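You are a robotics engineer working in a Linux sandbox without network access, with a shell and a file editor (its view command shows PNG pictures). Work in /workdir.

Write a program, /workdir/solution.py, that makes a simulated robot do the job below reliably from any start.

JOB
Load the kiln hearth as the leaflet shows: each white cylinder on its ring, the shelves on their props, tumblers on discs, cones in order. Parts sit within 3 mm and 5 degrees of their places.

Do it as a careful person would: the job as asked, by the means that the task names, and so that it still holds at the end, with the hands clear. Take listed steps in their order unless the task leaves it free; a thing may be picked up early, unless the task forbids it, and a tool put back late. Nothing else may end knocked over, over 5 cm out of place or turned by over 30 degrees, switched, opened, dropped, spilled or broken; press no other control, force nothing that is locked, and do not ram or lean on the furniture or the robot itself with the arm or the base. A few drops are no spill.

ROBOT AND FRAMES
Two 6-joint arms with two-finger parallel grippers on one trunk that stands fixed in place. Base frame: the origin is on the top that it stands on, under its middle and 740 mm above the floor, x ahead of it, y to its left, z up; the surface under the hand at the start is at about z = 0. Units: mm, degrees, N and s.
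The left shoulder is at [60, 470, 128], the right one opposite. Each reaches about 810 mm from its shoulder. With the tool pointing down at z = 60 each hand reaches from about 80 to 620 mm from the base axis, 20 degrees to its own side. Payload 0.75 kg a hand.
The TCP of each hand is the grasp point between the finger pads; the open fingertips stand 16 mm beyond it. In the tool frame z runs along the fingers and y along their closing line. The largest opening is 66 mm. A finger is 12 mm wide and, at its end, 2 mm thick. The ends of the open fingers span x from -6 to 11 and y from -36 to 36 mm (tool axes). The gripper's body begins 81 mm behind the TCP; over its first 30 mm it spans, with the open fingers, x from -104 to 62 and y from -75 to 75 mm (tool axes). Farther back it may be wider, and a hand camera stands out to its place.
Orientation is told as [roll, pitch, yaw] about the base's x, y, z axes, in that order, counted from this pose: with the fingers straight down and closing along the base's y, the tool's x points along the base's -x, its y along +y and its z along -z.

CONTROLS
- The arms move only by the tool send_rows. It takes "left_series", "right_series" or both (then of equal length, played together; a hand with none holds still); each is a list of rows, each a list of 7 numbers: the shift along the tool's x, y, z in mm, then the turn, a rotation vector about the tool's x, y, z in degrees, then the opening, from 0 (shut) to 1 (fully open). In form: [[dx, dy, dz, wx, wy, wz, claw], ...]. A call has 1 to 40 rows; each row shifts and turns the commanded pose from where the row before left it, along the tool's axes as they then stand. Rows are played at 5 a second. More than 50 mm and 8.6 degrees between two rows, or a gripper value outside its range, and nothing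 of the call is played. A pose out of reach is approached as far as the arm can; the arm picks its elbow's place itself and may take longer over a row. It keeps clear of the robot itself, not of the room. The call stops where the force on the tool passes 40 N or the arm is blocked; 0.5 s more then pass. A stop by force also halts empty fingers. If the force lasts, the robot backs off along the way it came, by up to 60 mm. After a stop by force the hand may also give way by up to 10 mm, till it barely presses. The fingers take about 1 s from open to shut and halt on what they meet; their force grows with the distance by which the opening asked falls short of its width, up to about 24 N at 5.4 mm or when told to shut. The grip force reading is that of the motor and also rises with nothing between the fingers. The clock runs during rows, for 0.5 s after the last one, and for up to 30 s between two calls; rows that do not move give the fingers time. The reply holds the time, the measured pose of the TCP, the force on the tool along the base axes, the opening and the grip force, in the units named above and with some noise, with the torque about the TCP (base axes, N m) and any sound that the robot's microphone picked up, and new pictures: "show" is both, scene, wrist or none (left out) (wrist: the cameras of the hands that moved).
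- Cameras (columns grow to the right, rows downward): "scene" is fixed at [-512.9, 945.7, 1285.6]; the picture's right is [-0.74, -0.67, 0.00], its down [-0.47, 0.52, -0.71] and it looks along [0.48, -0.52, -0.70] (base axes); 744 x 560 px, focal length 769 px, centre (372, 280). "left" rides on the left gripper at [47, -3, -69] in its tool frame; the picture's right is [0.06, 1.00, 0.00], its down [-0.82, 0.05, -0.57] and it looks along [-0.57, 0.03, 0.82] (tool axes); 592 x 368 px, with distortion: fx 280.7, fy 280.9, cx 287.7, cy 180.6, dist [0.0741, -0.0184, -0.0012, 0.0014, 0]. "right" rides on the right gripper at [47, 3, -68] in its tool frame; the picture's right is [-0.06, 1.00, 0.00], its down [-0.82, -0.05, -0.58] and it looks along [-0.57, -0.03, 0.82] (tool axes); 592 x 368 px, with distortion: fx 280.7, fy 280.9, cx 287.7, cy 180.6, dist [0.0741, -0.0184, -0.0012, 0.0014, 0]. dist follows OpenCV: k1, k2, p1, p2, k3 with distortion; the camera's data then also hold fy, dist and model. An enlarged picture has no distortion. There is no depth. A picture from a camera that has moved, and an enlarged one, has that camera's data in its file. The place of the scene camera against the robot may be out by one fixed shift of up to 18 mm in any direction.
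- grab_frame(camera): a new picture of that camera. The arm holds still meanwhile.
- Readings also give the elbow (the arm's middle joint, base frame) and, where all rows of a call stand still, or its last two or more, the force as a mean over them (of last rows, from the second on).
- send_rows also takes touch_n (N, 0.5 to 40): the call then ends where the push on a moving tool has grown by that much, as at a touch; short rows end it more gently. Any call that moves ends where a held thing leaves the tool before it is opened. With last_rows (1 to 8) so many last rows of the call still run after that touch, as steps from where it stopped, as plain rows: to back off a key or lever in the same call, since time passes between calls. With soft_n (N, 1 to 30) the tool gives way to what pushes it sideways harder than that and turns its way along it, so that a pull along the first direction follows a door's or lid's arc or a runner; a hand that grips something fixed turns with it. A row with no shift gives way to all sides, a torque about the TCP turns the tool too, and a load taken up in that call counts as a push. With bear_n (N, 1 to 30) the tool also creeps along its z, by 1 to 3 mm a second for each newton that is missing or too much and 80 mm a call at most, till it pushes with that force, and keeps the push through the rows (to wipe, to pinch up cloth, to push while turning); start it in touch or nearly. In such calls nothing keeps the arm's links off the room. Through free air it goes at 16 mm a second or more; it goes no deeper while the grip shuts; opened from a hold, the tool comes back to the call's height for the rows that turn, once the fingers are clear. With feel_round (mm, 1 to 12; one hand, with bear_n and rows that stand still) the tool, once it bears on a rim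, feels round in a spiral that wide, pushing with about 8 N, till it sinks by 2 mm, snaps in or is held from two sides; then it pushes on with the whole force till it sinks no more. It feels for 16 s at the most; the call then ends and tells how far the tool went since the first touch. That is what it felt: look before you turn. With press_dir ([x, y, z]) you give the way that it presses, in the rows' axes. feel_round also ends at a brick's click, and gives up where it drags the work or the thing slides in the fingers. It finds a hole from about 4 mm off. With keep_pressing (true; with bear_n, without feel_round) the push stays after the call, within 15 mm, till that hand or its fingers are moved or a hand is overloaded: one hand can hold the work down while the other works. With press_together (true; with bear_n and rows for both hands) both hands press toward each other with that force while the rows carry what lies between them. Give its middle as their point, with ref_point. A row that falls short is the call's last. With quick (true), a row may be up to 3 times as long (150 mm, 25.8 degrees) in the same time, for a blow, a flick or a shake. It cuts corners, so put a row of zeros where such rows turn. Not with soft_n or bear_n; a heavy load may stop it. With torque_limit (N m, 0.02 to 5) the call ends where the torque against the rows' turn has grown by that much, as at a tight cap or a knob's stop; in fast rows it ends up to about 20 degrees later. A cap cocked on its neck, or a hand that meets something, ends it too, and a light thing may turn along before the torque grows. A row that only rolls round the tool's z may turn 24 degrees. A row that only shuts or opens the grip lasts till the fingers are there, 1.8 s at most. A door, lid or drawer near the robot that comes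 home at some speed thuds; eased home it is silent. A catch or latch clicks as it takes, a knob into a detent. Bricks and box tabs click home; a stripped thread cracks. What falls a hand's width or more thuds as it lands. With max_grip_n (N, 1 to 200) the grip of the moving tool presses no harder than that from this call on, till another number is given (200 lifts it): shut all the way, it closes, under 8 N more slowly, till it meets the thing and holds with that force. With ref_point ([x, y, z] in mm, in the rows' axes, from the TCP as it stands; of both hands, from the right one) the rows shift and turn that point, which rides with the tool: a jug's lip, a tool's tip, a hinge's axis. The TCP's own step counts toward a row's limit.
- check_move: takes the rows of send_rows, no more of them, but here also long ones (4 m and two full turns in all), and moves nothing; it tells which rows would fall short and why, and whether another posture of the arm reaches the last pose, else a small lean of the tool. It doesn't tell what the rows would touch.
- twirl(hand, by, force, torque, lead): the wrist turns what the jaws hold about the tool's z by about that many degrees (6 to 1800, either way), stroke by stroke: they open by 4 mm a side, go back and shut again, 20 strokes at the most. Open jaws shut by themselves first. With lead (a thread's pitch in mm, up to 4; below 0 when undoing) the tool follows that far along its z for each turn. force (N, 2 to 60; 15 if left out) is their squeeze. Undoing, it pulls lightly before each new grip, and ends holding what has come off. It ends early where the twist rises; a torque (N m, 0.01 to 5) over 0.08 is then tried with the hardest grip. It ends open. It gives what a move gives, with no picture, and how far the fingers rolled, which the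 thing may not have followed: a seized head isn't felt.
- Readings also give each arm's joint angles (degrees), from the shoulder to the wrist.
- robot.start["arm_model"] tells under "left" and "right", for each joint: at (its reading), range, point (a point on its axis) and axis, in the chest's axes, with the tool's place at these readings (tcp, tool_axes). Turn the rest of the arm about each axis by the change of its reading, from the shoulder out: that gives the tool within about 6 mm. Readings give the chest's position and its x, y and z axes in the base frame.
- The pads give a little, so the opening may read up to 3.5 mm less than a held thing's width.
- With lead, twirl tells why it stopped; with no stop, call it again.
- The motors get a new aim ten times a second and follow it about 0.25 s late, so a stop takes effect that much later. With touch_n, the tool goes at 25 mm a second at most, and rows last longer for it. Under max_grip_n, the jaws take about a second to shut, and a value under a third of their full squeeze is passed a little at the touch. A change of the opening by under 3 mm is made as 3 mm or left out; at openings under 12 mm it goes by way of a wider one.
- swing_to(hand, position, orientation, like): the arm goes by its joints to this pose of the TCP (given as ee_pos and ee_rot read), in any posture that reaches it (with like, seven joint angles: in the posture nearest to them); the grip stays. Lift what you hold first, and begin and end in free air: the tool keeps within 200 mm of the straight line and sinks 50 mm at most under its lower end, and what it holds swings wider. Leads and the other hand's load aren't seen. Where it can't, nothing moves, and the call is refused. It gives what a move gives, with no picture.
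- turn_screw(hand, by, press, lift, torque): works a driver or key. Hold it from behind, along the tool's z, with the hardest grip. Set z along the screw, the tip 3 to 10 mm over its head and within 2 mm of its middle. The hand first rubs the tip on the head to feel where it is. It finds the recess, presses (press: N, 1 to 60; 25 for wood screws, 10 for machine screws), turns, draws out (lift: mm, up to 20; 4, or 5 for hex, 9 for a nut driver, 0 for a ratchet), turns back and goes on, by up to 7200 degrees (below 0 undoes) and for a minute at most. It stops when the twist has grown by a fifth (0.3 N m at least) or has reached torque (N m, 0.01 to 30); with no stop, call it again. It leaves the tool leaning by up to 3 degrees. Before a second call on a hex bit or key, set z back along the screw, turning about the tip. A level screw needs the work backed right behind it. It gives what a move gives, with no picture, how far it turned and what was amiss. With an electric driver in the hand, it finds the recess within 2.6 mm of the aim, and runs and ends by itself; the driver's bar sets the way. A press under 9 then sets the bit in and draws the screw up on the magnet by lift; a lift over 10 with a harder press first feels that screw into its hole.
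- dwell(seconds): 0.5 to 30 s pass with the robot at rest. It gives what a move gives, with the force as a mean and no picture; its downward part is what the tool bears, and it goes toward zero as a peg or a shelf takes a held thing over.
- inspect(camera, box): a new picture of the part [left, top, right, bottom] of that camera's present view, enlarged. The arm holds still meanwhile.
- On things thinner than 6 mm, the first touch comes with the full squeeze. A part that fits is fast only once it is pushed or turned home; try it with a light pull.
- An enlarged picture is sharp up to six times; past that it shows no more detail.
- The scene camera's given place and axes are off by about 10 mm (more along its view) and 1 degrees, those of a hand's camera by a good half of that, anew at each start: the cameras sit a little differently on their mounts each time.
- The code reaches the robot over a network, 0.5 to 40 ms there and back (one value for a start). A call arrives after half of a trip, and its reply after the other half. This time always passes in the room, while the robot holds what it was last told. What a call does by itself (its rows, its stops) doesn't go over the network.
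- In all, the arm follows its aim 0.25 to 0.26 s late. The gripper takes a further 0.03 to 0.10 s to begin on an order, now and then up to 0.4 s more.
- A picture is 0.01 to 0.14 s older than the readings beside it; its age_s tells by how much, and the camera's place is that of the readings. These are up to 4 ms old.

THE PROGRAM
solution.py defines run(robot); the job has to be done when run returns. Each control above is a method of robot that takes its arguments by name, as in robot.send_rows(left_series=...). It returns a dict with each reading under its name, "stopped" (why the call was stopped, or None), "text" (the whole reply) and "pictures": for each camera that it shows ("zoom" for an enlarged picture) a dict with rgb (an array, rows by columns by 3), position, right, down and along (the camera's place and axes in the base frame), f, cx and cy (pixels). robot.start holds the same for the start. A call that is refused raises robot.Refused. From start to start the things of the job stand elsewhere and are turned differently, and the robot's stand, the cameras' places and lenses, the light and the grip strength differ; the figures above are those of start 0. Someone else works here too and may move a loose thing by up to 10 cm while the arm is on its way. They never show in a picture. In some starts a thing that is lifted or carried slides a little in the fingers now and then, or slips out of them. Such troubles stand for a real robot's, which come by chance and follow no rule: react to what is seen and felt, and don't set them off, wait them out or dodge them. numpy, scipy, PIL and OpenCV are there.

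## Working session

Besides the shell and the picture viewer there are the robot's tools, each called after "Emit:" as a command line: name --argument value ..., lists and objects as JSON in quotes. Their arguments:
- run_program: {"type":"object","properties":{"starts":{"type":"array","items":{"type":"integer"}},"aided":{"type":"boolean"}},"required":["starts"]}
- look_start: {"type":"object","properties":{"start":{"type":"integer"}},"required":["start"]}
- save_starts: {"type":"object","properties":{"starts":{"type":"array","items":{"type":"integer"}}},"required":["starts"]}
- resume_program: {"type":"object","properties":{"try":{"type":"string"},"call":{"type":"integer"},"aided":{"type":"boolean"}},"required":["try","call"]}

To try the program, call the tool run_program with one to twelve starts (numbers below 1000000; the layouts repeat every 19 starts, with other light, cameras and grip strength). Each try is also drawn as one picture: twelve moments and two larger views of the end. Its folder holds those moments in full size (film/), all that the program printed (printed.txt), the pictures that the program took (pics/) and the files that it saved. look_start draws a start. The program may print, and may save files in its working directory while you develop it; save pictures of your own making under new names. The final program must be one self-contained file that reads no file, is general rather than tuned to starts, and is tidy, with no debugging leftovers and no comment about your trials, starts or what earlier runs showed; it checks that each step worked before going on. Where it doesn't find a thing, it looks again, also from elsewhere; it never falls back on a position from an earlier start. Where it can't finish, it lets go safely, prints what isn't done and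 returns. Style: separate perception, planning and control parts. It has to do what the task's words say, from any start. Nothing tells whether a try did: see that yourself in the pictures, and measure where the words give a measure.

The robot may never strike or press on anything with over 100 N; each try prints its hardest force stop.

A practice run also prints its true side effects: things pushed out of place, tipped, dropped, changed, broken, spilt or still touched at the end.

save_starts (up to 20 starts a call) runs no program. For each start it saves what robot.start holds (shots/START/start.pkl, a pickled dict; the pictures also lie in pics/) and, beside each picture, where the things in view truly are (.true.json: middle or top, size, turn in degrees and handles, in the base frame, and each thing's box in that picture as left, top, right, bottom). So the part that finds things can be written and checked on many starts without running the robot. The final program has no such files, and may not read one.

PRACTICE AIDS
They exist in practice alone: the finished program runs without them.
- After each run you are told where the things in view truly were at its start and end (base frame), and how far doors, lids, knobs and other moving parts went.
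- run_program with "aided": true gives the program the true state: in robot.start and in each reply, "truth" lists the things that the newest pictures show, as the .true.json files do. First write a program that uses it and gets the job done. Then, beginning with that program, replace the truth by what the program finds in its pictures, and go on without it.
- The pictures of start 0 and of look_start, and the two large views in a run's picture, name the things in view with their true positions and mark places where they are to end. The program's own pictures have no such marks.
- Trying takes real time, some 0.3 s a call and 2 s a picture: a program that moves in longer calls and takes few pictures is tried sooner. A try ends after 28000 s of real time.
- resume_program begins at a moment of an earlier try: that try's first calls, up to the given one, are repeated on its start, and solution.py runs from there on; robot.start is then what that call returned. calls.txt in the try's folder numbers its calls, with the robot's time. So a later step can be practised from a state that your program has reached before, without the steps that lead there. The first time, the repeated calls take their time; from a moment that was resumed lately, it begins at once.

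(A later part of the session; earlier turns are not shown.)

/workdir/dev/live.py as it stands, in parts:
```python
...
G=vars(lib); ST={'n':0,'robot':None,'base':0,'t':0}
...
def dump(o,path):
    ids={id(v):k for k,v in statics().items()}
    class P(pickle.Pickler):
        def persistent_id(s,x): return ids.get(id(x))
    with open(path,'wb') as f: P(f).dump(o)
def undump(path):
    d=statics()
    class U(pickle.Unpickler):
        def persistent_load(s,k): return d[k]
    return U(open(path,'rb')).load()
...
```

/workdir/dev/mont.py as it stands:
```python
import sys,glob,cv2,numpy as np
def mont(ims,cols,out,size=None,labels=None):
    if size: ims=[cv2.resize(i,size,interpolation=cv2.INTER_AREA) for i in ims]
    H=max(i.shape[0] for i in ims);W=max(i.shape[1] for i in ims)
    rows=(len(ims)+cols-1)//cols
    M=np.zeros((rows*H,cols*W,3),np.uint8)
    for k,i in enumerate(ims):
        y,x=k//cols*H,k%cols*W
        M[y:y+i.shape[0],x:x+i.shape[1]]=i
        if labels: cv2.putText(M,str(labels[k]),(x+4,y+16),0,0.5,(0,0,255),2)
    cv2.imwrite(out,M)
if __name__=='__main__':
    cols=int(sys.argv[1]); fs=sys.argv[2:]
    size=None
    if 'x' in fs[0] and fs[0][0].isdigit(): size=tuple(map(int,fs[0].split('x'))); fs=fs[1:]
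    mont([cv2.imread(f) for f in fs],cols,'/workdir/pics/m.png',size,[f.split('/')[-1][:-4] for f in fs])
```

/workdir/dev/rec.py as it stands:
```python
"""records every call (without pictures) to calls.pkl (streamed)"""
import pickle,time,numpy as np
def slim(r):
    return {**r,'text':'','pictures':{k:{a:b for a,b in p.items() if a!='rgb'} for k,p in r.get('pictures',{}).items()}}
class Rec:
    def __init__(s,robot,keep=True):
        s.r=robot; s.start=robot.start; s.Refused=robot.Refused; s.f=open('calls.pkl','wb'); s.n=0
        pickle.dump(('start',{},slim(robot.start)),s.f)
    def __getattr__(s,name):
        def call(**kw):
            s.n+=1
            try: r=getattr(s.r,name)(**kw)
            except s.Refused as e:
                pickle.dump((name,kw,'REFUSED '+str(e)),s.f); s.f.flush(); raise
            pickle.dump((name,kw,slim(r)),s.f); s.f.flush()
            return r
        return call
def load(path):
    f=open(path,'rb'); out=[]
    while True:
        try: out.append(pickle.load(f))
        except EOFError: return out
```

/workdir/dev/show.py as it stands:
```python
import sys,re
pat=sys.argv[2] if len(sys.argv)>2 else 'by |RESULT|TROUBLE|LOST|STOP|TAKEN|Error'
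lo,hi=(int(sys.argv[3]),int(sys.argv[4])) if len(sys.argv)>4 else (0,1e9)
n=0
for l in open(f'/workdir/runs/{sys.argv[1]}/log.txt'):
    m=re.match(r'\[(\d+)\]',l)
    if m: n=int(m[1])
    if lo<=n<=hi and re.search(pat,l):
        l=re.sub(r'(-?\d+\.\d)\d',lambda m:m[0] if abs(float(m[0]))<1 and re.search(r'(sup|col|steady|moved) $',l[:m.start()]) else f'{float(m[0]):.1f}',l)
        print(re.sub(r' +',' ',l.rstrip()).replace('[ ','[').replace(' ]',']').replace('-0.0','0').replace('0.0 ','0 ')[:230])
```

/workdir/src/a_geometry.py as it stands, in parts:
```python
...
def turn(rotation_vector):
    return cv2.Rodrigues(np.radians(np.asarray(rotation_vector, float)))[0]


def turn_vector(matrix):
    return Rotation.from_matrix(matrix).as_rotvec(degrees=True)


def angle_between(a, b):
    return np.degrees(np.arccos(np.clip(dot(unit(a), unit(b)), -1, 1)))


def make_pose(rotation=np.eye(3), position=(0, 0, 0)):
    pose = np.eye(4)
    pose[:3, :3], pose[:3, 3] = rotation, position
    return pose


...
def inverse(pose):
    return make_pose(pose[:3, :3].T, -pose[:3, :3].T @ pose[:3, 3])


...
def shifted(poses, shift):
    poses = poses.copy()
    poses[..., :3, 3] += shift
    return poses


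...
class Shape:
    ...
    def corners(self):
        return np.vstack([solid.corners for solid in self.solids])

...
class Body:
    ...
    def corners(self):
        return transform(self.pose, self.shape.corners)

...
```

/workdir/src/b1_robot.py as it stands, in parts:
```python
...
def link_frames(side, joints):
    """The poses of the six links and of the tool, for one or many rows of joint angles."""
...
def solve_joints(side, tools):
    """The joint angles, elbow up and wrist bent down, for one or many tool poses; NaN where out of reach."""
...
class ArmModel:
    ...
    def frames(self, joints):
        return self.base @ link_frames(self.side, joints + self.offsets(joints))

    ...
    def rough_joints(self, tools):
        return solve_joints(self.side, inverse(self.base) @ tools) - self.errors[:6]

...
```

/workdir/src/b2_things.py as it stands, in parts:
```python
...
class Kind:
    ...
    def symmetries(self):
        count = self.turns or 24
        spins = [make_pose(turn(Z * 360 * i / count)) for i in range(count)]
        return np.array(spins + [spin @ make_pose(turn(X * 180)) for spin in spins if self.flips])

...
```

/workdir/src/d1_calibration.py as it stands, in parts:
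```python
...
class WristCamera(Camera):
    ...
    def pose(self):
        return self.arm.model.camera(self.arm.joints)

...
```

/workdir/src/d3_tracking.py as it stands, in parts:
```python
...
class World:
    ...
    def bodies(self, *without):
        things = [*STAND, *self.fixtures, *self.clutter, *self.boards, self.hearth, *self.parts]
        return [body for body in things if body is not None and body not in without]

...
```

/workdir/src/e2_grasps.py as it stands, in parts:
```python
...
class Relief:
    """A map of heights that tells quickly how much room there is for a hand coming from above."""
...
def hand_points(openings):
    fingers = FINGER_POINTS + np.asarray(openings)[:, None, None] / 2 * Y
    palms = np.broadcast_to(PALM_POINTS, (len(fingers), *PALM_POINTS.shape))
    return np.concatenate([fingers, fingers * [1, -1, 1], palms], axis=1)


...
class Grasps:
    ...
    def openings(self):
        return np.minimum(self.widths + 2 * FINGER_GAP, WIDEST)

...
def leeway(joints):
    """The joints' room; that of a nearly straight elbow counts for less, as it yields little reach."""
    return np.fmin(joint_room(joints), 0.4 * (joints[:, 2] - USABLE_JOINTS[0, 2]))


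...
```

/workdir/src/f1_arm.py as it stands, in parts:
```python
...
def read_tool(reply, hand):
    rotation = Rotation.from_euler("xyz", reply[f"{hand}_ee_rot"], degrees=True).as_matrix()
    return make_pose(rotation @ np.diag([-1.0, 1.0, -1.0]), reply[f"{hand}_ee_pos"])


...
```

View /workdir/pics/m.png

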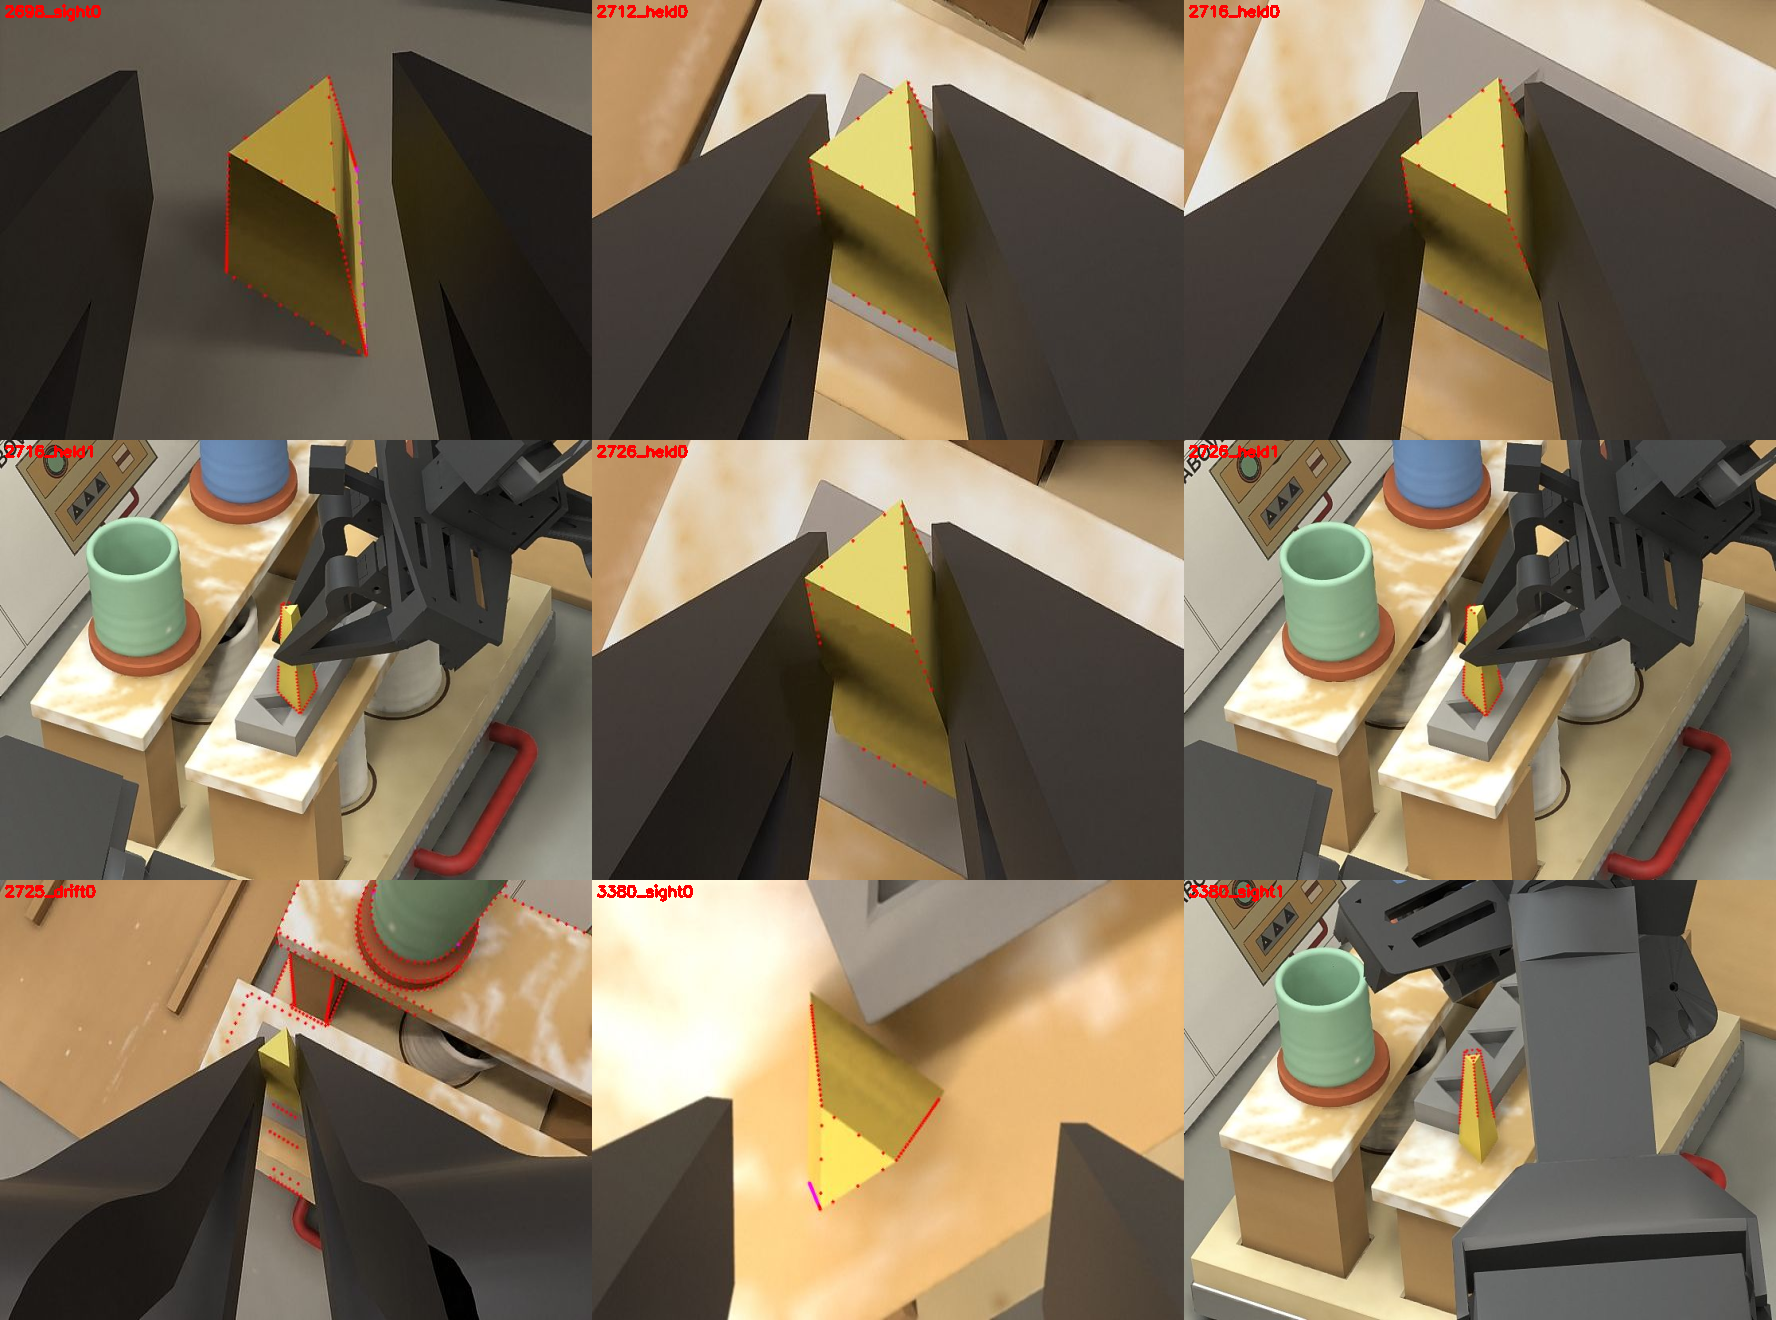

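```bash
cd /workdir && cat > dev/sum.py <<'EOF'
import sys,re,glob
for d in sorted(sum((glob.glob(f'/workdir/runs/{a}*') for a in sys.argv[1:]),[])):
    out=[];n=0
    try: L=open(d+'/log.txt').read().split('\n')
    except: continue
    for l in L:
        m=re.match(r'\[(\d+)\] ?(.*)',l)
        if not m:
            if 'Error' in l or 'lib.Trouble' in l: out.append('!! '+l[:100])
            continue
        n,t=m[1],m[2]
        ab=lambda s:''.join(w[0] for w in s.split()[:-1])+s.split()[-1][:4]
        if q:=re.match(r'(.*?): (.*?) at (\[.*?\]) by (\w+) tilt (\d+) skew (\S+) cost (\S+) final (\w+) to (.*)',t):
            own=q[1].endswith(q[2]); 
            out.append(f'|{n} {ab(q[1])}'+('' if own else f'[{ab(q[2])}]')+f' {q[4][0].upper()}{q[5]}'+(f's{q[6]}' if q[6]!='0' else '')+(f' c{float(q[7]):.0f}' if float(q[7])>12 else '')+('' if q[8]=='True' else ' relay'))
        elif q:=re.match(r'RESULT .*? (\S+) mm (\S+) deg',t): out.append(f'={q[1]}/{q[2]}')
        elif re.match(r'TROUBLE|FAULT|END|NOTE',t): out.append(f'<{n} '+re.sub(r'the |TROUBLE |; the comm.*|stopped in row \d+ \(\w+ hand\): ','',t)[:70]+'>')
        elif t.startswith('   at goal'): out.append('.')
    s=' '.join(out).replace(' . =','='); print(d.split('/')[-1],s[:int(__import__('os').environ.get('N',1500))],'\n')
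EOF
N=2600 python dev/sum.py 023_start21 023_start24 023_start31
```

```text
023_start21 |107 ncyli R30=0.1/0.0 |150 wcyli R30=0.3/0.0 |185 mcyli R10=0.9/0.0 |220 rrprop L40=0.5/0.1 |265 frprop L20=0.4/0.1 |305 rlprop L10=1.1/0.3 |351 flprop L0=0.9/0.0 |398 rshel L20 . . . . . <503 shelf does not go into its place> . . . . |562 rshel L20 .=1.9/0.2 |619 rshel L20 . .=1.5/0.2 |686 fshel L10 . . . . . <783 shelf does not go into its place> . . . . . |891 fshel L10 . . . . . <990 shelf does not go into its place> . . . . . |1087 fshel L10=1.7/0.2 |1124 fshel L10=1.0/0.3 |1160 ldisc R40=0.2/0.0 !! lib.Trouble: no disc was found that the hands can take <1197 END 10 t=1317 cpu=80 mem=366> 

023_start24 |108 ncyli R9 c18 relay . |138 ncyli R40=0.3/0.0 |180 wcyli R20=0.9/0.0 |218 mcyli R20=0.9/0.0 |261 rrprop L30=0.9/0.4 |303 frprop L20=0.6/0.2 |341 rlprop L10=1.0/0.4 |380 flprop L10 c17 relay . |403 flprop L40 .=0.5/0.2 |463 rshel L20 .=0.3/0.3 |519 fshel L10 . .=0.7/0.1 |594 ldisc R40=1.0/0.0 |636 rdisc R20=0.8/0.0 |673 gtumb R40=1.0/0.0 |714 btumb R20=1.0/0.0 |752 plaq R17s-14 c29 relay . |782 plaq R20=1.4/0.1 |818 tile R10 .=0.5/0.4 |880 ycone R40 .=0.9/0.4 |935 pcone R30=1.0/0.5 |967 pcone R40 c38 relay <982 right arm stopped: held thing left tool> |998 pcone R40 c41 relay <1008 fingers did not close squarely on purple cone> |1010 pcone R40 c39 relay <1023 right arm stopped: held thing left tool> |1039 pcone R40 c44 relay <1053 right arm stopped: held thing left tool> |1069 pcone R40 c44 relay <1082 right arm stopped: held thing left tool> |1098 pcone R40 c45 relay <1112 right arm stopped: held thing left tool> |1128 pcone R40 c44 relay <1142 right arm stopped: held thing left tool> |1158 pcone R40 c48 relay <1169 right arm stopped: held thing left tool> |1185 pcone R40 c40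 relay <1199 right arm stopped: held thing left tool> |1215 pcone R40 c42 relay <1228 right arm stopped: held thing left tool> |1244 pcone R40 c45 relay <1255 right arm stopped: held thing left tool> |1271 pcone R40 c42 relay <1283 right arm stopped: held thing left tool> |1299 pcone R40 c43 relay <1310 right arm stopped: held thing left tool> |1326 pcone R40 c43 relay <1340 right arm stopped: held thing left tool> |1356 pcone R40 c45 relay <1366 fingers did not close squarely on purple cone> |1368 pcone R40 c43 relay <1376 fingers did not close squarely on purple cone> !! lib.Trouble: the purple cone could not be brought to its place <1379 END 17 t=1565 cpu=123 mem=409> 

023_start31 |107 ncyli R20=0.6/0.0 |143 wcyli R20=0.5/0.0 |181 mcyli R10=0.6/0.0 |218 rrprop L40 .=0.6/0.1 |279 frprop L30=0.5/0.2 |319 rlprop L10=0.8/0.3 |362 flprop L10=0.5/0.5 |406 rshel L20 .=1.0/0.2 |466 fshel L10 . .=1.7/0.0 |539 fshel L10 .=1.8/0.2 |587 ldisc R30=1.1/0.0 |627 rdisc R10 . .=0.7/0.0 |696 gtumb R25=0.7/0.0 |731 btumb R20=1.7/0.0 |767 plaq R21s7 c14 <775 right arm stopped: a row fell short> |776 plaq R21s7 c16 <783 right arm stopped: a row fell short> |784 plaq R21s7 c19 <791 right arm stopped: a row fell short> |792 plaq R21s7 c22 <801 right arm stopped: a row fell short> |802 plaq R21s7 c25 <810 right arm stopped: a row fell short> |811 plaq R21s7 c28 <818 right arm stopped: a row fell short> |819 plaq R21s7 c31 <827 right arm stopped: a row fell short> |828 plaq R21s7 c34 <835 right arm stopped: a row fell short> |836 plaq R21s7 c37 <844 right arm stopped: a row fell short> |845 plaq R21s7 c40 <852 right arm stopped: a row fell short> |853 plaq R17s14 c42 relay . |883 plaq L30 .=1.3/0.2 |935 tile R10 . . . . . <1038 tile does not go into its place> . |1056 tile R10 . . . . . <1175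 tile does not go into its place> . . |1268 tile R10 . . . . . <1391 tile does not go into its place> |1448 tile R10 . . . . . <1549 tile does not go into its place> . . . . . . . . |1732 tile R10 . . . . . <1851 tile does not go into its place> . . . . . |1925 tile R30 . <1982 right arm stopped: force on tool passed its limit at 40 N (readings ar> |2034 tile R30 . <2093 right arm stopped: force on tool passed its limit at 40 N (readings ar> . . |2183 tile R30 . <2241 right arm stopped: force on tool passed its limit at 40 N (readings ar> . . . . . . . . |2416 tile R30 <2453 right arm stopped: force on tool passed its limit at 40 N (readings ar> |2510 tile R30 . . <2591 right arm stopped: force on tool passed its limit at 40 N (readings ar> |2640 tile R30 . . . . . <2743 tile does not go into its place> . . . . . . |2890 tile R30 . . . . . <2993 tile does not go into its place> . . . . . . |3139 tile R30 . . . . . <3241 tile does not go into its place> . . . . . . . . . . |3413 tile R30 . . . . . <3516 tile does not go into its place> . . . . . . . . . . |3708 tile R30 . <3763 right arm stopped: force on tool passed its limit at 40 N (readings ar> |3813 tile R30 . . . . . <3918 tile does not go into its place> . . . . . . . . . . !! lib.Trouble: the tile could not be brought to its place <4114 END 14 t=4410 cpu=183 mem=403> 
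```

```bash
cd /workdir && python dev/show.py 023_start21 'sight|gap|closed|held|goal|lowered|drift|settled' 398 460 | cut -c1-150; echo; python dev/show.py 023_start21 'sight|gap|closed|goal|lowered|TAKEN' 686 760 | cut -c1-150; python dev/show.py 023_start31 'STOP|reach' 767 800 | cut -c1-200; python dev/show.py 023_start31 'sight' 767 800
```

```text
[400] sight [0.6 -1.7 2.3 0 0. -0.1] sup 0.97 ev 126
[404] sight [0 0.2 -0.7 0 0 0.0] sup 0.98 ev 120
[406] settled after 2 [0 0.2 -0.4 0.1 0.1 0.1]
[408] sight [-0.1 0 -0.9 0 -0. -0.1] sup 0.85 ev 50
[408] settled after 0 [0.1 0 1.0 0.1 -0.1 -0.2]
[410] gap 57.6 of 58.0 [-0.1 -0.3 0.6 -0.1 0.1 0.2]
[411] closed [0. -0.1 0 0. 0 0] sup 0.84 ev 48
[413] held steady 0.67/38 moved 0.68/39 [0 0 0 0. 0.1 -0.1]
[415] held steady 0.68/39 moved 0.68/39 [0 0 -0.1 0 0 0]
[417] drift [-1.6 -0.3 -1. 0 -0.1 0] sup 0.68 ev 128
[418] held steady 0.31/61 moved 0.65/121 [-1.5 0.9 1.0 1.8 -1.0 1.1] TAKEN
[421] drift [1.0 -0.3 0.8 -0.2 0.2 -0.2] sup 0.78 ev 161
[422] held steady 0.58/111 moved 0.75/148 [0.4 -0.3 -0.7 0.3 0.3 0.0] TAKEN
[425] settled after 2 [0.3 -0.1 0 -0.1 -0.1 0.1]
[425] above goal [0.3 -0.1 3.0 -0.1 -0.1 0.1] 0.0
[426] lowered [0.9 -1.1 1.6 -0.5 -0.2 0] [0.9 -1.3 0.5]
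[427] lowered [1.0 -1.3 1.5 -0.7 -0.4 0.1] [-7.3 7. -4.]
[428] lowered [1.4 -1.6 1.3 -0.9 -0.6 0.1] [-1. 0.9 1.4]
[430] drift [-0.2 0.4 0.4 -0. -0.1 0.1] sup 0.76 ev 137
[431] held steady 0.48/98 moved 0.79/149 [-0.1 -0.2 -0.7 0.3 -1.6 0.2] TAKEN
[431] at goal [1.5 -1.7 1.5 0.7 -0.9 -0.1]
[434] drift [-0.6 0.3 -0.7 -0.3 -0.3 0.1] sup 0.66 ev 111
[435] held steady 0.45/86 moved 0.68/126 [-0.9 0.5 0.8 0.3 0 0.1] TAKEN
[438] drift [0.8 -0.1 0.5 0.1 0.3 -0.1] sup 0.74 ev 150
[439] held steady 0.48/90 moved 0.74/145 [0.8 -0.4 -0.5 -0.2 0.2 -0.2] TAKEN
[442] settled after 2 [-0.2 0.3 0.1 -0.1 0 0.0]
[442] above goal [-0.2 0.3 3.1 -0.1 0 0.0] 0.0
[443] lowered [0.1 0 1.8 -0.1 -0.1 0] [1.2 -1.7 -1.8]
[444] lowered [0.7 -0.8 1.6 -0.5 -0.3 0] [-4.4 2.2 -2.6]
[445] lowered [1.2 -1.1 1.5 -0.7 -0.4 0.0] [1.3 -1.3 -0.1]
[447] drift [-0.3 0. 0.4 0.1 -0.1 0.1] sup 0.72 ev 120
[448] held steady 0.49/98 moved 0.80/150 [0.1 -0.2 -0.5 0.1 -1.5 0.2] TAKEN
[448] at goal [1.7 -0.9 1.5 0.7 -0.6 -0.2]
[451] drift [-0.4 0.3 -0.7 -0.2 -0.3 0.1] sup 0.66 ev 111
[452] held steady 0.50/94 moved 0.67/125 [-0.6 0.3 0.4 0.1 -0.2 0.3] TAKEN
[455] drift [0.7 -0.5 0.4 0 0.3 -0.2] sup 0.73 ev 137
[456] held steady 0.57/110 moved 0.75/144 [0.5 -0.1 0.1 -0.3 0.2 -0.3] TAKEN
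[460] settled after 3 [0 -0.2 0.4 0 0.1 0.0]
[460] above goal [-0.1 -0.2 3.4 0 0.1 0.0] 0.0

[686] sight [1.2 -0.9 -0.1 0. -0.1 -0.2] sup 0.74 ev 190
[688] sight [0.2 1.8 2.1 0 0 0.0] sup 0.96 ev 103
[690] sight [0.1 0.2 -0.8 -0. -0. 0.0] sup 0.96 ev 105
[692] sight [0.2 -0.1 -0.5 0 0 0] sup 0.88 ev 101
[694] gap 57.6 of 58.0 [-1.2 -0.3 -0.8 -0.2 0.1 -0.1]
[695] closed [-0.2 -0.1 -0.1 0.1 -0.1 0.] sup 0.89 ev 102
[702] held steady 0.49/110 moved 0.73/158 [-1.9 -0.2 0.6 -3.0 0.1 0.6] TAKEN
[710] above goal [-0.3 0.5 3.1 0.1 0.1 0.2] 0.0
[711] lowered [0.2 -0.2 1.9 -0.2 -0.1 0.2] [-2.1 3.2 -3.1]
[712] lowered [1.8 -1.3 1.5 -0.6 -0.5 0.3] [7. -7.3 4.4]
[713] lowered [1.7 -1.4 1.3 -0.9 -0.6 0.3] [-4.8 7.1 -4.1]
[716] held steady 0.57/133 moved 0.78/175 [-0.3 0 0. 0.3 1.0 0] TAKEN
[716] at goal [1.2 -1.0 2.6 0.5 -0.1 0.3]
[724] held steady 0.57/132 moved 0.74/170 [0.7 0 -0.2 -0.4 0.1 0.2] TAKEN
[725] above goal [-0.4 0.1 3.4 0 -0.1 -0.1] 0.0
[726] lowered [0.3 -0.5 2.5 -0.4 -0.1 0.2] [1.3 -1.9 0.]
[727] lowered [0.7 -1.0 2.4 -0.5 -0.2 0.2] [-0.8 1.6 -1.4]
[728] lowered [2.2 -1.7 2.1 -1.0 -0.6 0.4] [1.9 -0.4 2.9]
[731] held steady 0.37/88 moved 0.77/176 [-0.7 0 0.2 0.2 1.5 -0.1] TAKEN
[731] at goal [2.1 -1.8 2.7 0.6 -0.5 0.2]
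[741] above goal [-0.3 0.1 3.1 0.1 -0.1 0.1] 0.0
[742] lowered [1.7 -0.8 2.8 -0.4 -0.3 0.2] [7.1 -9.7 3.9]
[743] lowered [2.2 -1.2 2.4 -0.8 -0.6 0] [7.7 -9. 6.9]
[744] lowered [1.3 -0.8 2.4 -1.1 -0.7 0.1] [0.6 0.3 1.2]
[747] held steady 0.41/99 moved 0.77/178 [-0.1 0 0.1 0 1.6 0.1] TAKEN
[747] at goal [1.3 -1.1 2.9 0.6 -0.7 0]
[751] held steady 0.57/134 moved 0.72/168 [0.6 -0.3 0.3 -2.5 0.1 0.8] TAKEN
[755] held steady 0.61/151 moved 0.76/190 [-0.3 0.3 -0.1 1.4 -0.3 -0.4] TAKEN
[757] above goal [0.1 -0.2 3.3 -0.1 -0.2 -0.1] 0.0
[758] lowered [0.6 -1.1 3.6 -0.4 -0.3 0.0] [-2.6 2.2 -3.1]
[759] lowered [0.7 -1.2 3.4 -0.8 -0.5 0.1] [-3.8 4.3 -2.6]
[760] lowered [0.7 -1.4 3.2 -1.0 -0.6 0.1] [-0.5 -0.4 2.3]
[775] STOP time_s: 831.5
right hand out of reach, approached as far as the arm can: row 6 (row 6: the arm would meet the robot's body; short by 3.0 mm and 0 degrees)
[783] STOP time_s: 839.5
right hand out of reach, approached as far as the arm can: row 6 (row 6: the arm would meet the robot's body; short by 5.0 mm and 0 degrees)
[791] STOP time_s: 847.7
right hand out of reach, approached as far as the arm can: row 7 (row 7: the arm would meet the robot's body; short by 5.0 mm and 0 degrees)
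[767] sight [0.9 1.5 -0.4 0 0.1 0.3] sup 0.80 ev 84
[769] sight [0 -0.8 -0.9 0 0 -0.1] sup 0.86 ev 218
[773] sight [0 0.2 -0.4 0 0 0.0] sup 0.82 ev 178
[778] sight [0.1 -0.3 -0.8 0 0 0.0] sup 0.86 ev 216
[782] sight [-0. 0.2 -0.6 0 0 0.0] sup 0.82 ev 181
[786] sight [0.1 -0.1 -1.0 0 0 -0.1] sup 0.87 ev 217
[790] sight [0 0.1 -0.6 0 0 0.0] sup 0.82 ev 184
[794] sight [-0.3 -0.2 -0.8 0 0 0] sup 0.87 ev 217
[798] sight [0.1 0.2 -0.8 0 0 0] sup 0.82 ev 179
```

```bash
cd /workdir && S=runs/023_start21/snap; python dev/mont.py 3 592x440 $S/0413_held0.jpg $S/0417_drift0.jpg $S/0418_held0.jpg $S/0418_held1.jpg $S/0431_held0.jpg $S/0431_held1.jpg $S/0751_held0.jpg $S/0751_held1.jpg $S/0755_held1.jpg
```

```text
(no output)
```

View /workdir/pics/m.png

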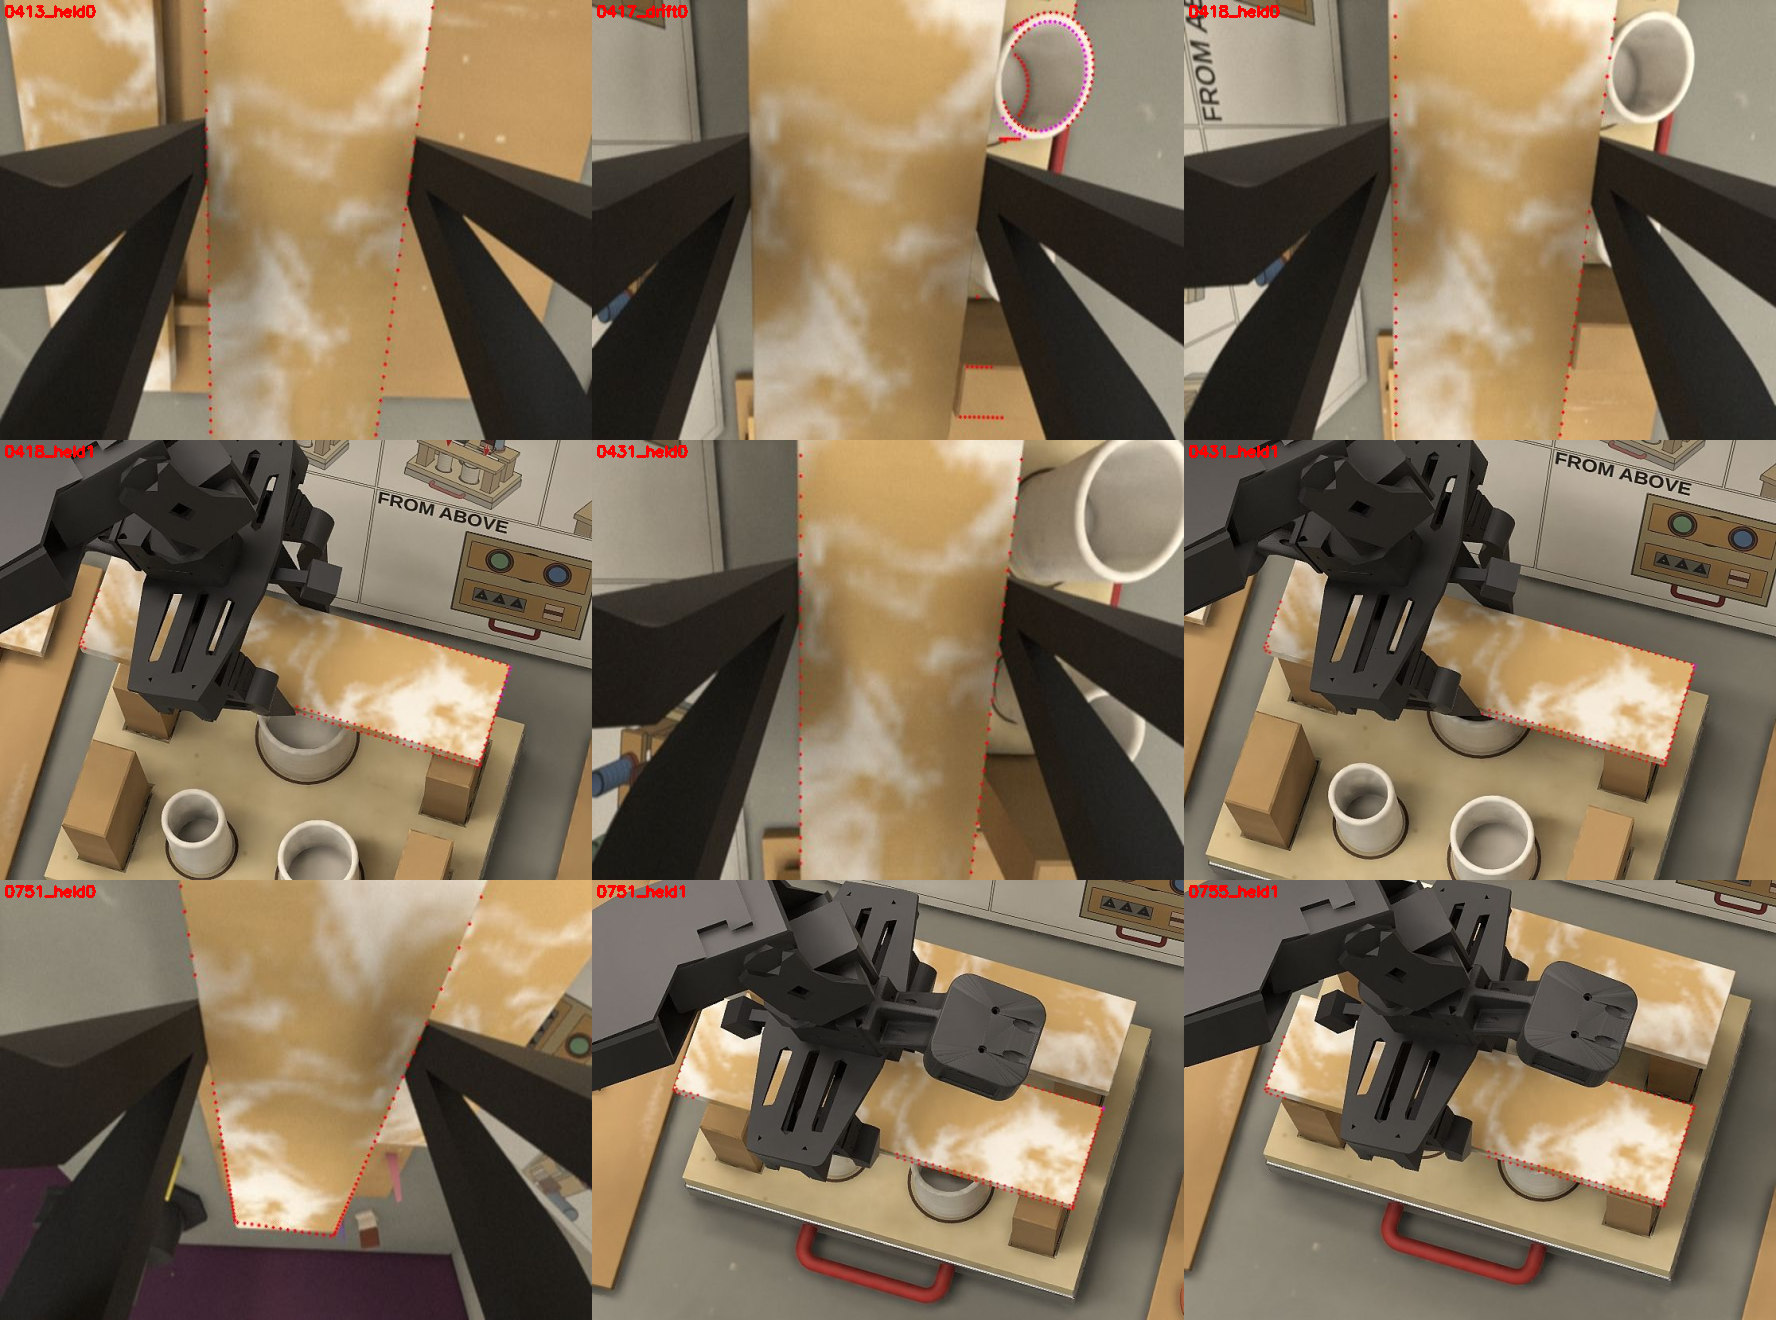

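```bash
cd /workdir/dev && cat > ck.py <<'EOF'
"""offline access to checkpoints: job=ck('023_start21',1196)"""
import os,sys; sys.path.insert(0,'/workdir/dev'); os.makedirs('/tmp/ck',exist_ok=True); os.chdir('/tmp/ck')
import live
from live import *
def ck(run,n):
    live.ST['robot']=type('R',(),{'n':0})()
    return undump(f'/workdir/runs/{run}/ck/{n}.pkl')
EOF
cat > /tmp/t.py <<'EOF'
from ck import *
import rec
for run,ns in (('023_start31',(775,783,791,852)),('023_start35',(2682,2690))):
    C=rec.load(f'/workdir/runs/{run}/calls.pkl')
    for n in ns:
        r=C[n][2]; print(run,n,r['right_ee_pos'],r['right_ee_rot'],r['right_joint angles'],r['right_finger_gap'],solve_joints(-1,read_tool(r,'right')))
print(os.listdir('/workdir/runs/023_start21/ck'))
job=ck('023_start21',max(int(f[:-4]) for f in os.listdir('/workdir/runs/023_start21/ck'))); w=job.world
d=[p for p in w.loose if p.kind is DISC][0]; print(d.position,angle_between(d.pose[:3,2],Z),[(b.corners.min(0),b.corners.max(0)) for b in w.clutter])
arm=job.cell.arms[1]; G=GRASPS[DISC]; rel=Relief(w.bodies(d))
T=(d.pose@DISC.symmetries[:24])[:,None]@G.tools; T=T.reshape(-1,4,4); J=arm.model.rough_joints(T); lw=np.minimum(leeway(J),leeway(arm.model.rough_joints(shifted(T,HOVER*Z))))
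room=rel.room(T,hand_points([G.openings[0]])[0])
for i in np.argsort(-lw)[:12]: print(angle_between(T[i,:3,2],-Z).round(),T[i,:3,2],J[i],lw[i].round(1),room[i].round(1),[rel.room(arm.model.frames(J[i:i+1])[:,k],p).round(1) for k,p in LINK_POINTS.items()])
print(USABLE_JOINTS)
EOF
cp /tmp/t.py t.py; python t.py; cd ..; python dev/show.py 023_start24 'gap|closed|STOP|grasp' 967 1060 | cut -c1-150; python -c "
import pickle;s=pickle.load(open('shots/0/start.pkl','rb'));print([(j['range']) for j in s['arm_model']['right']['joints']] if 'joints' in s['arm_model']['right'] else s['arm_model']['right'])"
```

```text
023_start31 775 [93.7, -248.3, 34.7] [-9.8, 20.3, -88.2] [65.6, -19.3, 0.0, 154.2, 31.8, 35.3, 127.4] 39.8 [ 65.66 -19.48 154.25  31.63  35.36 127.63]
023_start31 783 [95.6, -248.3, 35.7] [-9.9, 20.7, -88.4] [64.9, -19.5, 0.0, 154.2, 32.4, 35.4, 126.4] 39.8 [ 64.83 -19.67 154.28  32.24  35.57 126.53]
023_start31 791 [95.3, -246.6, 34.2] [-9.9, 20.8, -88.0] [65.0, -18.8, 0.0, 154.1, 33.1, 35.0, 125.3] 39.8 [ 65.01 -18.97 154.16  32.85  35.11 125.64]
023_start31 852 [94.9, -245.9, 35.5] [-10.1, 20.9, -88.3] [65.1, -19.0, 0.0, 154.0, 32.9, 35.2, 125.9] 39.8 [ 65.06 -19.16 154.02  32.89  35.35 126.01]
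023_start35 2682 [187.7, -461.0, 77.7] [3.4, 41.5, 71.7] [35.9, -10.2, 0.0, 143.7, -19.9, 84.3, -25.7] 20.5 [ 35.94 -10.28 143.82 -19.88  84.21 -25.63]
023_start35 2690 [189.0, -459.9, 69.7] [3.3, 41.8, 71.9] [36.3, -8.2, 0.0, 144.1, -20.1, 82.3, -24.7] 17.5 [ 36.27  -8.38 144.16 -20.11  82.37 -24.73]
['1196.pkl', '562.pkl', '619.pkl', '220.pkl', '1087.pkl', '305.pkl', '107.pkl', '891.pkl', '265.pkl', '1160.pkl', '185.pkl', '686.pkl', '351.pkl', '1124.pkl', '398.pkl', '150.pkl']
[ 260.71 -432.97    2.28] 9.430900184772788 [(array([250., 490.,  -4.]), array([440., 680.,  88.]))]
29.0 [-0.45 -0.19 -0.87] [ 14.35   9.91 128.62  -4.43  71.57  10.69] 35.3 0.0 [array([12.]), array([12.]), array([12.])]
27.0 [-0.45 -0.06 -0.89] [  9.29   8.32 129.83   0.67  69.73  17.46] 35.2 0.0 [array([12.]), array([12.]), array([12.])]
34.0 [-0.36 -0.43 -0.83] [ 24.59  11.12 129.32 -14.64  72.36  -3.04] 34.8 0.0 [array([12.]), array([12.]), array([12.])]
32.0 [-0.42 -0.32 -0.85] [ 19.48  10.85 128.45  -9.52  72.45   3.83] 34.6 0.0 [array([12.]), array([12.]), array([12.])]
32.0 [-0.46  0.27 -0.84] [ -4.49   9.77 130.55  14.65  70.9   24.94] 34.4 0.0 [array([12.]), array([12.]), array([12.])]
36.0 [-0.27 -0.52 -0.81] [ 29.63  10.72 131.2  -19.79  71.33  -9.83] 33.8 0.0 [array([12.]), array([12.]), array([12.])]
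41.0 [-0.42  0.51 -0.75] [-14.09  12.88 131.51  24.11  73.21  23.52] 33.5 0.0 [array([12.]), array([12.]), array([12.])]
25.0 [-0.41  0.06 -0.91] [  4.36   6.11 132.04   5.8   66.99  24.07] 33.0 0.0 [array([12.]), array([12.]), array([12.])]
34.0 [-0.55  0.13 -0.83] [  1.24  12.83 126.76   8.65  74.93  20.2 ] 32.4 0.0 [array([12.]), array([12.]), array([12.])]
49.0 [-0.06 -0.75 -0.66] [ 42.4   15.34 133.65 -32.15  74.2  -18.28] 31.4 0.0 [array([12.]), array([12.]), array([12.])]
38.0 [-0.16 -0.59 -0.79] [ 34.5    9.63 134.03 -25.02  69.42 -16.48] 31.0 0.0 [array([12.]), array([12.]), array([12.])]
47.0 [-0.22 -0.7  -0.68] [ 36.77  17.1  129.19 -26.15  77.36 -13.38] 30.9 0.0 [array([12.]), array([12.]), array([12.])]
[[-110.   -85.    26.  -115.    14.  -165. ]
 [  75.5   64.   165.   115.   118.   165. ]]
[979] at grasp [-0.5 0 -0.1 -0.2 0 0.0]
[980] gap 11.1 of 14.7 [-0.4 -0.1 0.2 -0.2 0 0.0]
[981] closed [0.2 0 0.1 0.1 0 -0.1] sup 0.59 ev 51
[982] STOP time_s: 1119.5
left_finger_gap: 65.9
right_finger_gap: 0.0
[1007] at grasp [0.5 0.3 0.9 0.1 0.1 0.1]
[1008] gap 9.6 of 14.7 [0.8 0.2 1.2 0.1 0 0.3]
[1020] at grasp [-0.1 0.7 0.1 0.1 0.1 0.1]
[1021] gap 10.7 of 14.7 [-0.2 0.6 0.5 0 0 0.2]
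[1022] closed [0.2 0.1 0.4 0.1 0.1 -0.1] sup 0.59 ev 49
[1023] STOP time_s: 1169.1
left_finger_gap: 65.9
right_finger_gap: 0.0
[1050] at grasp [0.2 -0.2 0.1 -0.1 0 0]
[1051] gap 11.8 of 14.7 [1.6 -1.0 -0.1 -0.2 -0.2 0.3]
[1052] closed [-0.1 0.3 0.1 -0.2 0 0.2] sup 0.62 ev 53
[1053] STOP time_s: 1201.4
left_finger_gap: 65.9
right_finger_gap: 0.0
{'at': [53.06, 23.38, 0.0, 57.35, -0.02, 100.01, 52.82], 'range': [[-175.0, 175.0], [-104.0, 70.0], [0.0, 0.0], [2.0, 178.0], [-175.0, 175.0], [-105.0, 126.0], [-175.0, 175.0]], 'point': [[60.0, -470.0, -48.0], [60.0, -470.0, 0.0], [60.0, -470.0, 0.0], [164.4, -331.1, 251.8], [283.0, -173.4, 284.0], [342.3, -94.5, 300.1], [341.5, -95.6, 195.4]], 'axis': [[0.0, 0.0, 1.0], [-0.7993, 0.6009, 0.0], [0.0, 0.0, 0.0], [-0.7993, 0.6009, 0.0], [0.5931, 0.7889, 0.1611], [-0.7993, 0.601, -0.0004], [-0.0075, -0.0106, -0.9999]], 'slides': [False, False, False, False, False, False, False], 'tcp': [340.9, -96.6, 100.4], 'tool_axes': [[-1.0, -0.0034, 0.0067], [-0.0035, 0.9999, -0.0105], [-0.0067, -0.0106, -0.9999]]}
```

```bash
cd /workdir && cat > solution.py <<'EOF'
import sys; sys.path.insert(0,'/workdir/dev')
from lib import *
def run(robot):
    rng=np.random.default_rng(1); rel=Relief(STAND); out=[]
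    cur=read_tool(robot.start,'right')
    def row(a,b):
        s=inverse(a)@b; return [*s[:3,3].tolist(),*turn_vector(s[:3,:3]).tolist(),0.6]
    while len(out)<900:
        p=rng.uniform([50,-680,10],[300,-60,100])
        R=turn(Z*rng.uniform(0,360))@turn(Y*(180+rng.uniform(-55,55)))@turn(X*rng.uniform(-10,10)); T=make_pose(R,p)
        up=shifted(T,55*Z); J=solve_joints(-1,np.array([T,up]))
        if leeway(J).min()<1.5 or rel.room(T[None],hand_points([40])[0])[0]<1: continue
        mid=link_frames(-1,np.array([J[0,0]*.8,0,100,0,90,J[0,5]]))[6]
        try: t=robot.check_move(right_series=[row(cur,mid),row(mid,T)])['text']
        except robot.Refused as e: t='REF '+str(e)
        out.append((T,J[0],t))
    pickle.dump(out,open('probe.pkl','wb'))
EOF
```

```text
(no output)
```

Emit:
run_program --starts '[2]'

```text
start 2: the program ran to its end; ended at 29 s after 900 calls; force stops 0; side effects: none; picture: runs/024_start2/film.png
truly, at the start (base frame, mm): kiln hearth middle [357.0, 36.0, 23.0], turned -92.0 degrees; shelf prop middle [168.0, 314.0, 38.0], turned -113.0 degrees; shelf prop middle [199.0, 129.0, 38.0], turned -17.0 degrees; shelf prop middle [200.0, 349.0, 38.0], turned -180.0 degrees; shelf prop middle [272.0, 274.0, 47.0], turned 83.0 degrees; narrow porcelain cylinder middle [583.0, -307.0, 30.0], turned -55.0 degrees; medium porcelain cylinder middle [425.0, -347.0, 36.0], turned -169.0 degrees; wide porcelain cylinder middle [312.0, -257.0, 33.0], turned -157.0 degrees; kiln shelf middle [462.0, 325.0, 22.0], turned -90.0 degrees; firing disc middle [305.0, -177.0, 13.0], turned -90.0 degrees; dipped tumbler middle [392.0, -182.0, 35.0], turned -49.0 degrees; kiln shelf middle [372.0, 325.0, 22.0], turned -90.0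 degrees; firing disc middle [260.0, -435.0, 4.0], turned -120.0 degrees; dipped tumbler middle [382.0, -262.0, 35.0], turned -90.0 degrees; cone plaque middle [147.0, -184.0, 7.0], turned -130.0 degrees; witness cone middle [150.0, -314.0, 30.0], turned 62.0 degrees
truly, at the end (base frame, mm): kiln hearth middle [357.0, 36.0, 23.0], turned -92.0 degrees; shelf prop middle [168.0, 314.0, 38.0], turned -113.0 degrees; shelf prop middle [199.0, 129.0, 38.0], turned -17.0 degrees; shelf prop middle [200.0, 349.0, 38.0], turned -180.0 degrees; shelf prop middle [272.0, 274.0, 47.0], turned 83.0 degrees; narrow porcelain cylinder middle [583.0, -307.0, 30.0], turned -55.0 degrees; medium porcelain cylinder middle [425.0, -347.0, 36.0], turned -169.0 degrees; wide porcelain cylinder middle [312.0, -257.0, 33.0], turned -157.0 degrees; kiln shelf middle [462.0, 325.0, 22.0], turned -90.0 degrees; firing disc middle [305.0, -177.0, 13.0], turned -90.0 degrees; dipped tumbler middle [392.0, -182.0, 35.0], turned -49.0 degrees; kiln shelf middle [372.0, 325.0, 22.0], turned -90.0 degrees; firing disc middle [260.0, -435.0, 4.0], turned -120.0 degrees; dipped tumbler middle [382.0, -262.0, 35.0], turned -90.0 degrees; cone plaque middle [147.0, -184.0, 7.0], turned -130.0 degrees; witness cone middle [150.0, -314.0, 30.0], turned 62.0 degrees
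```

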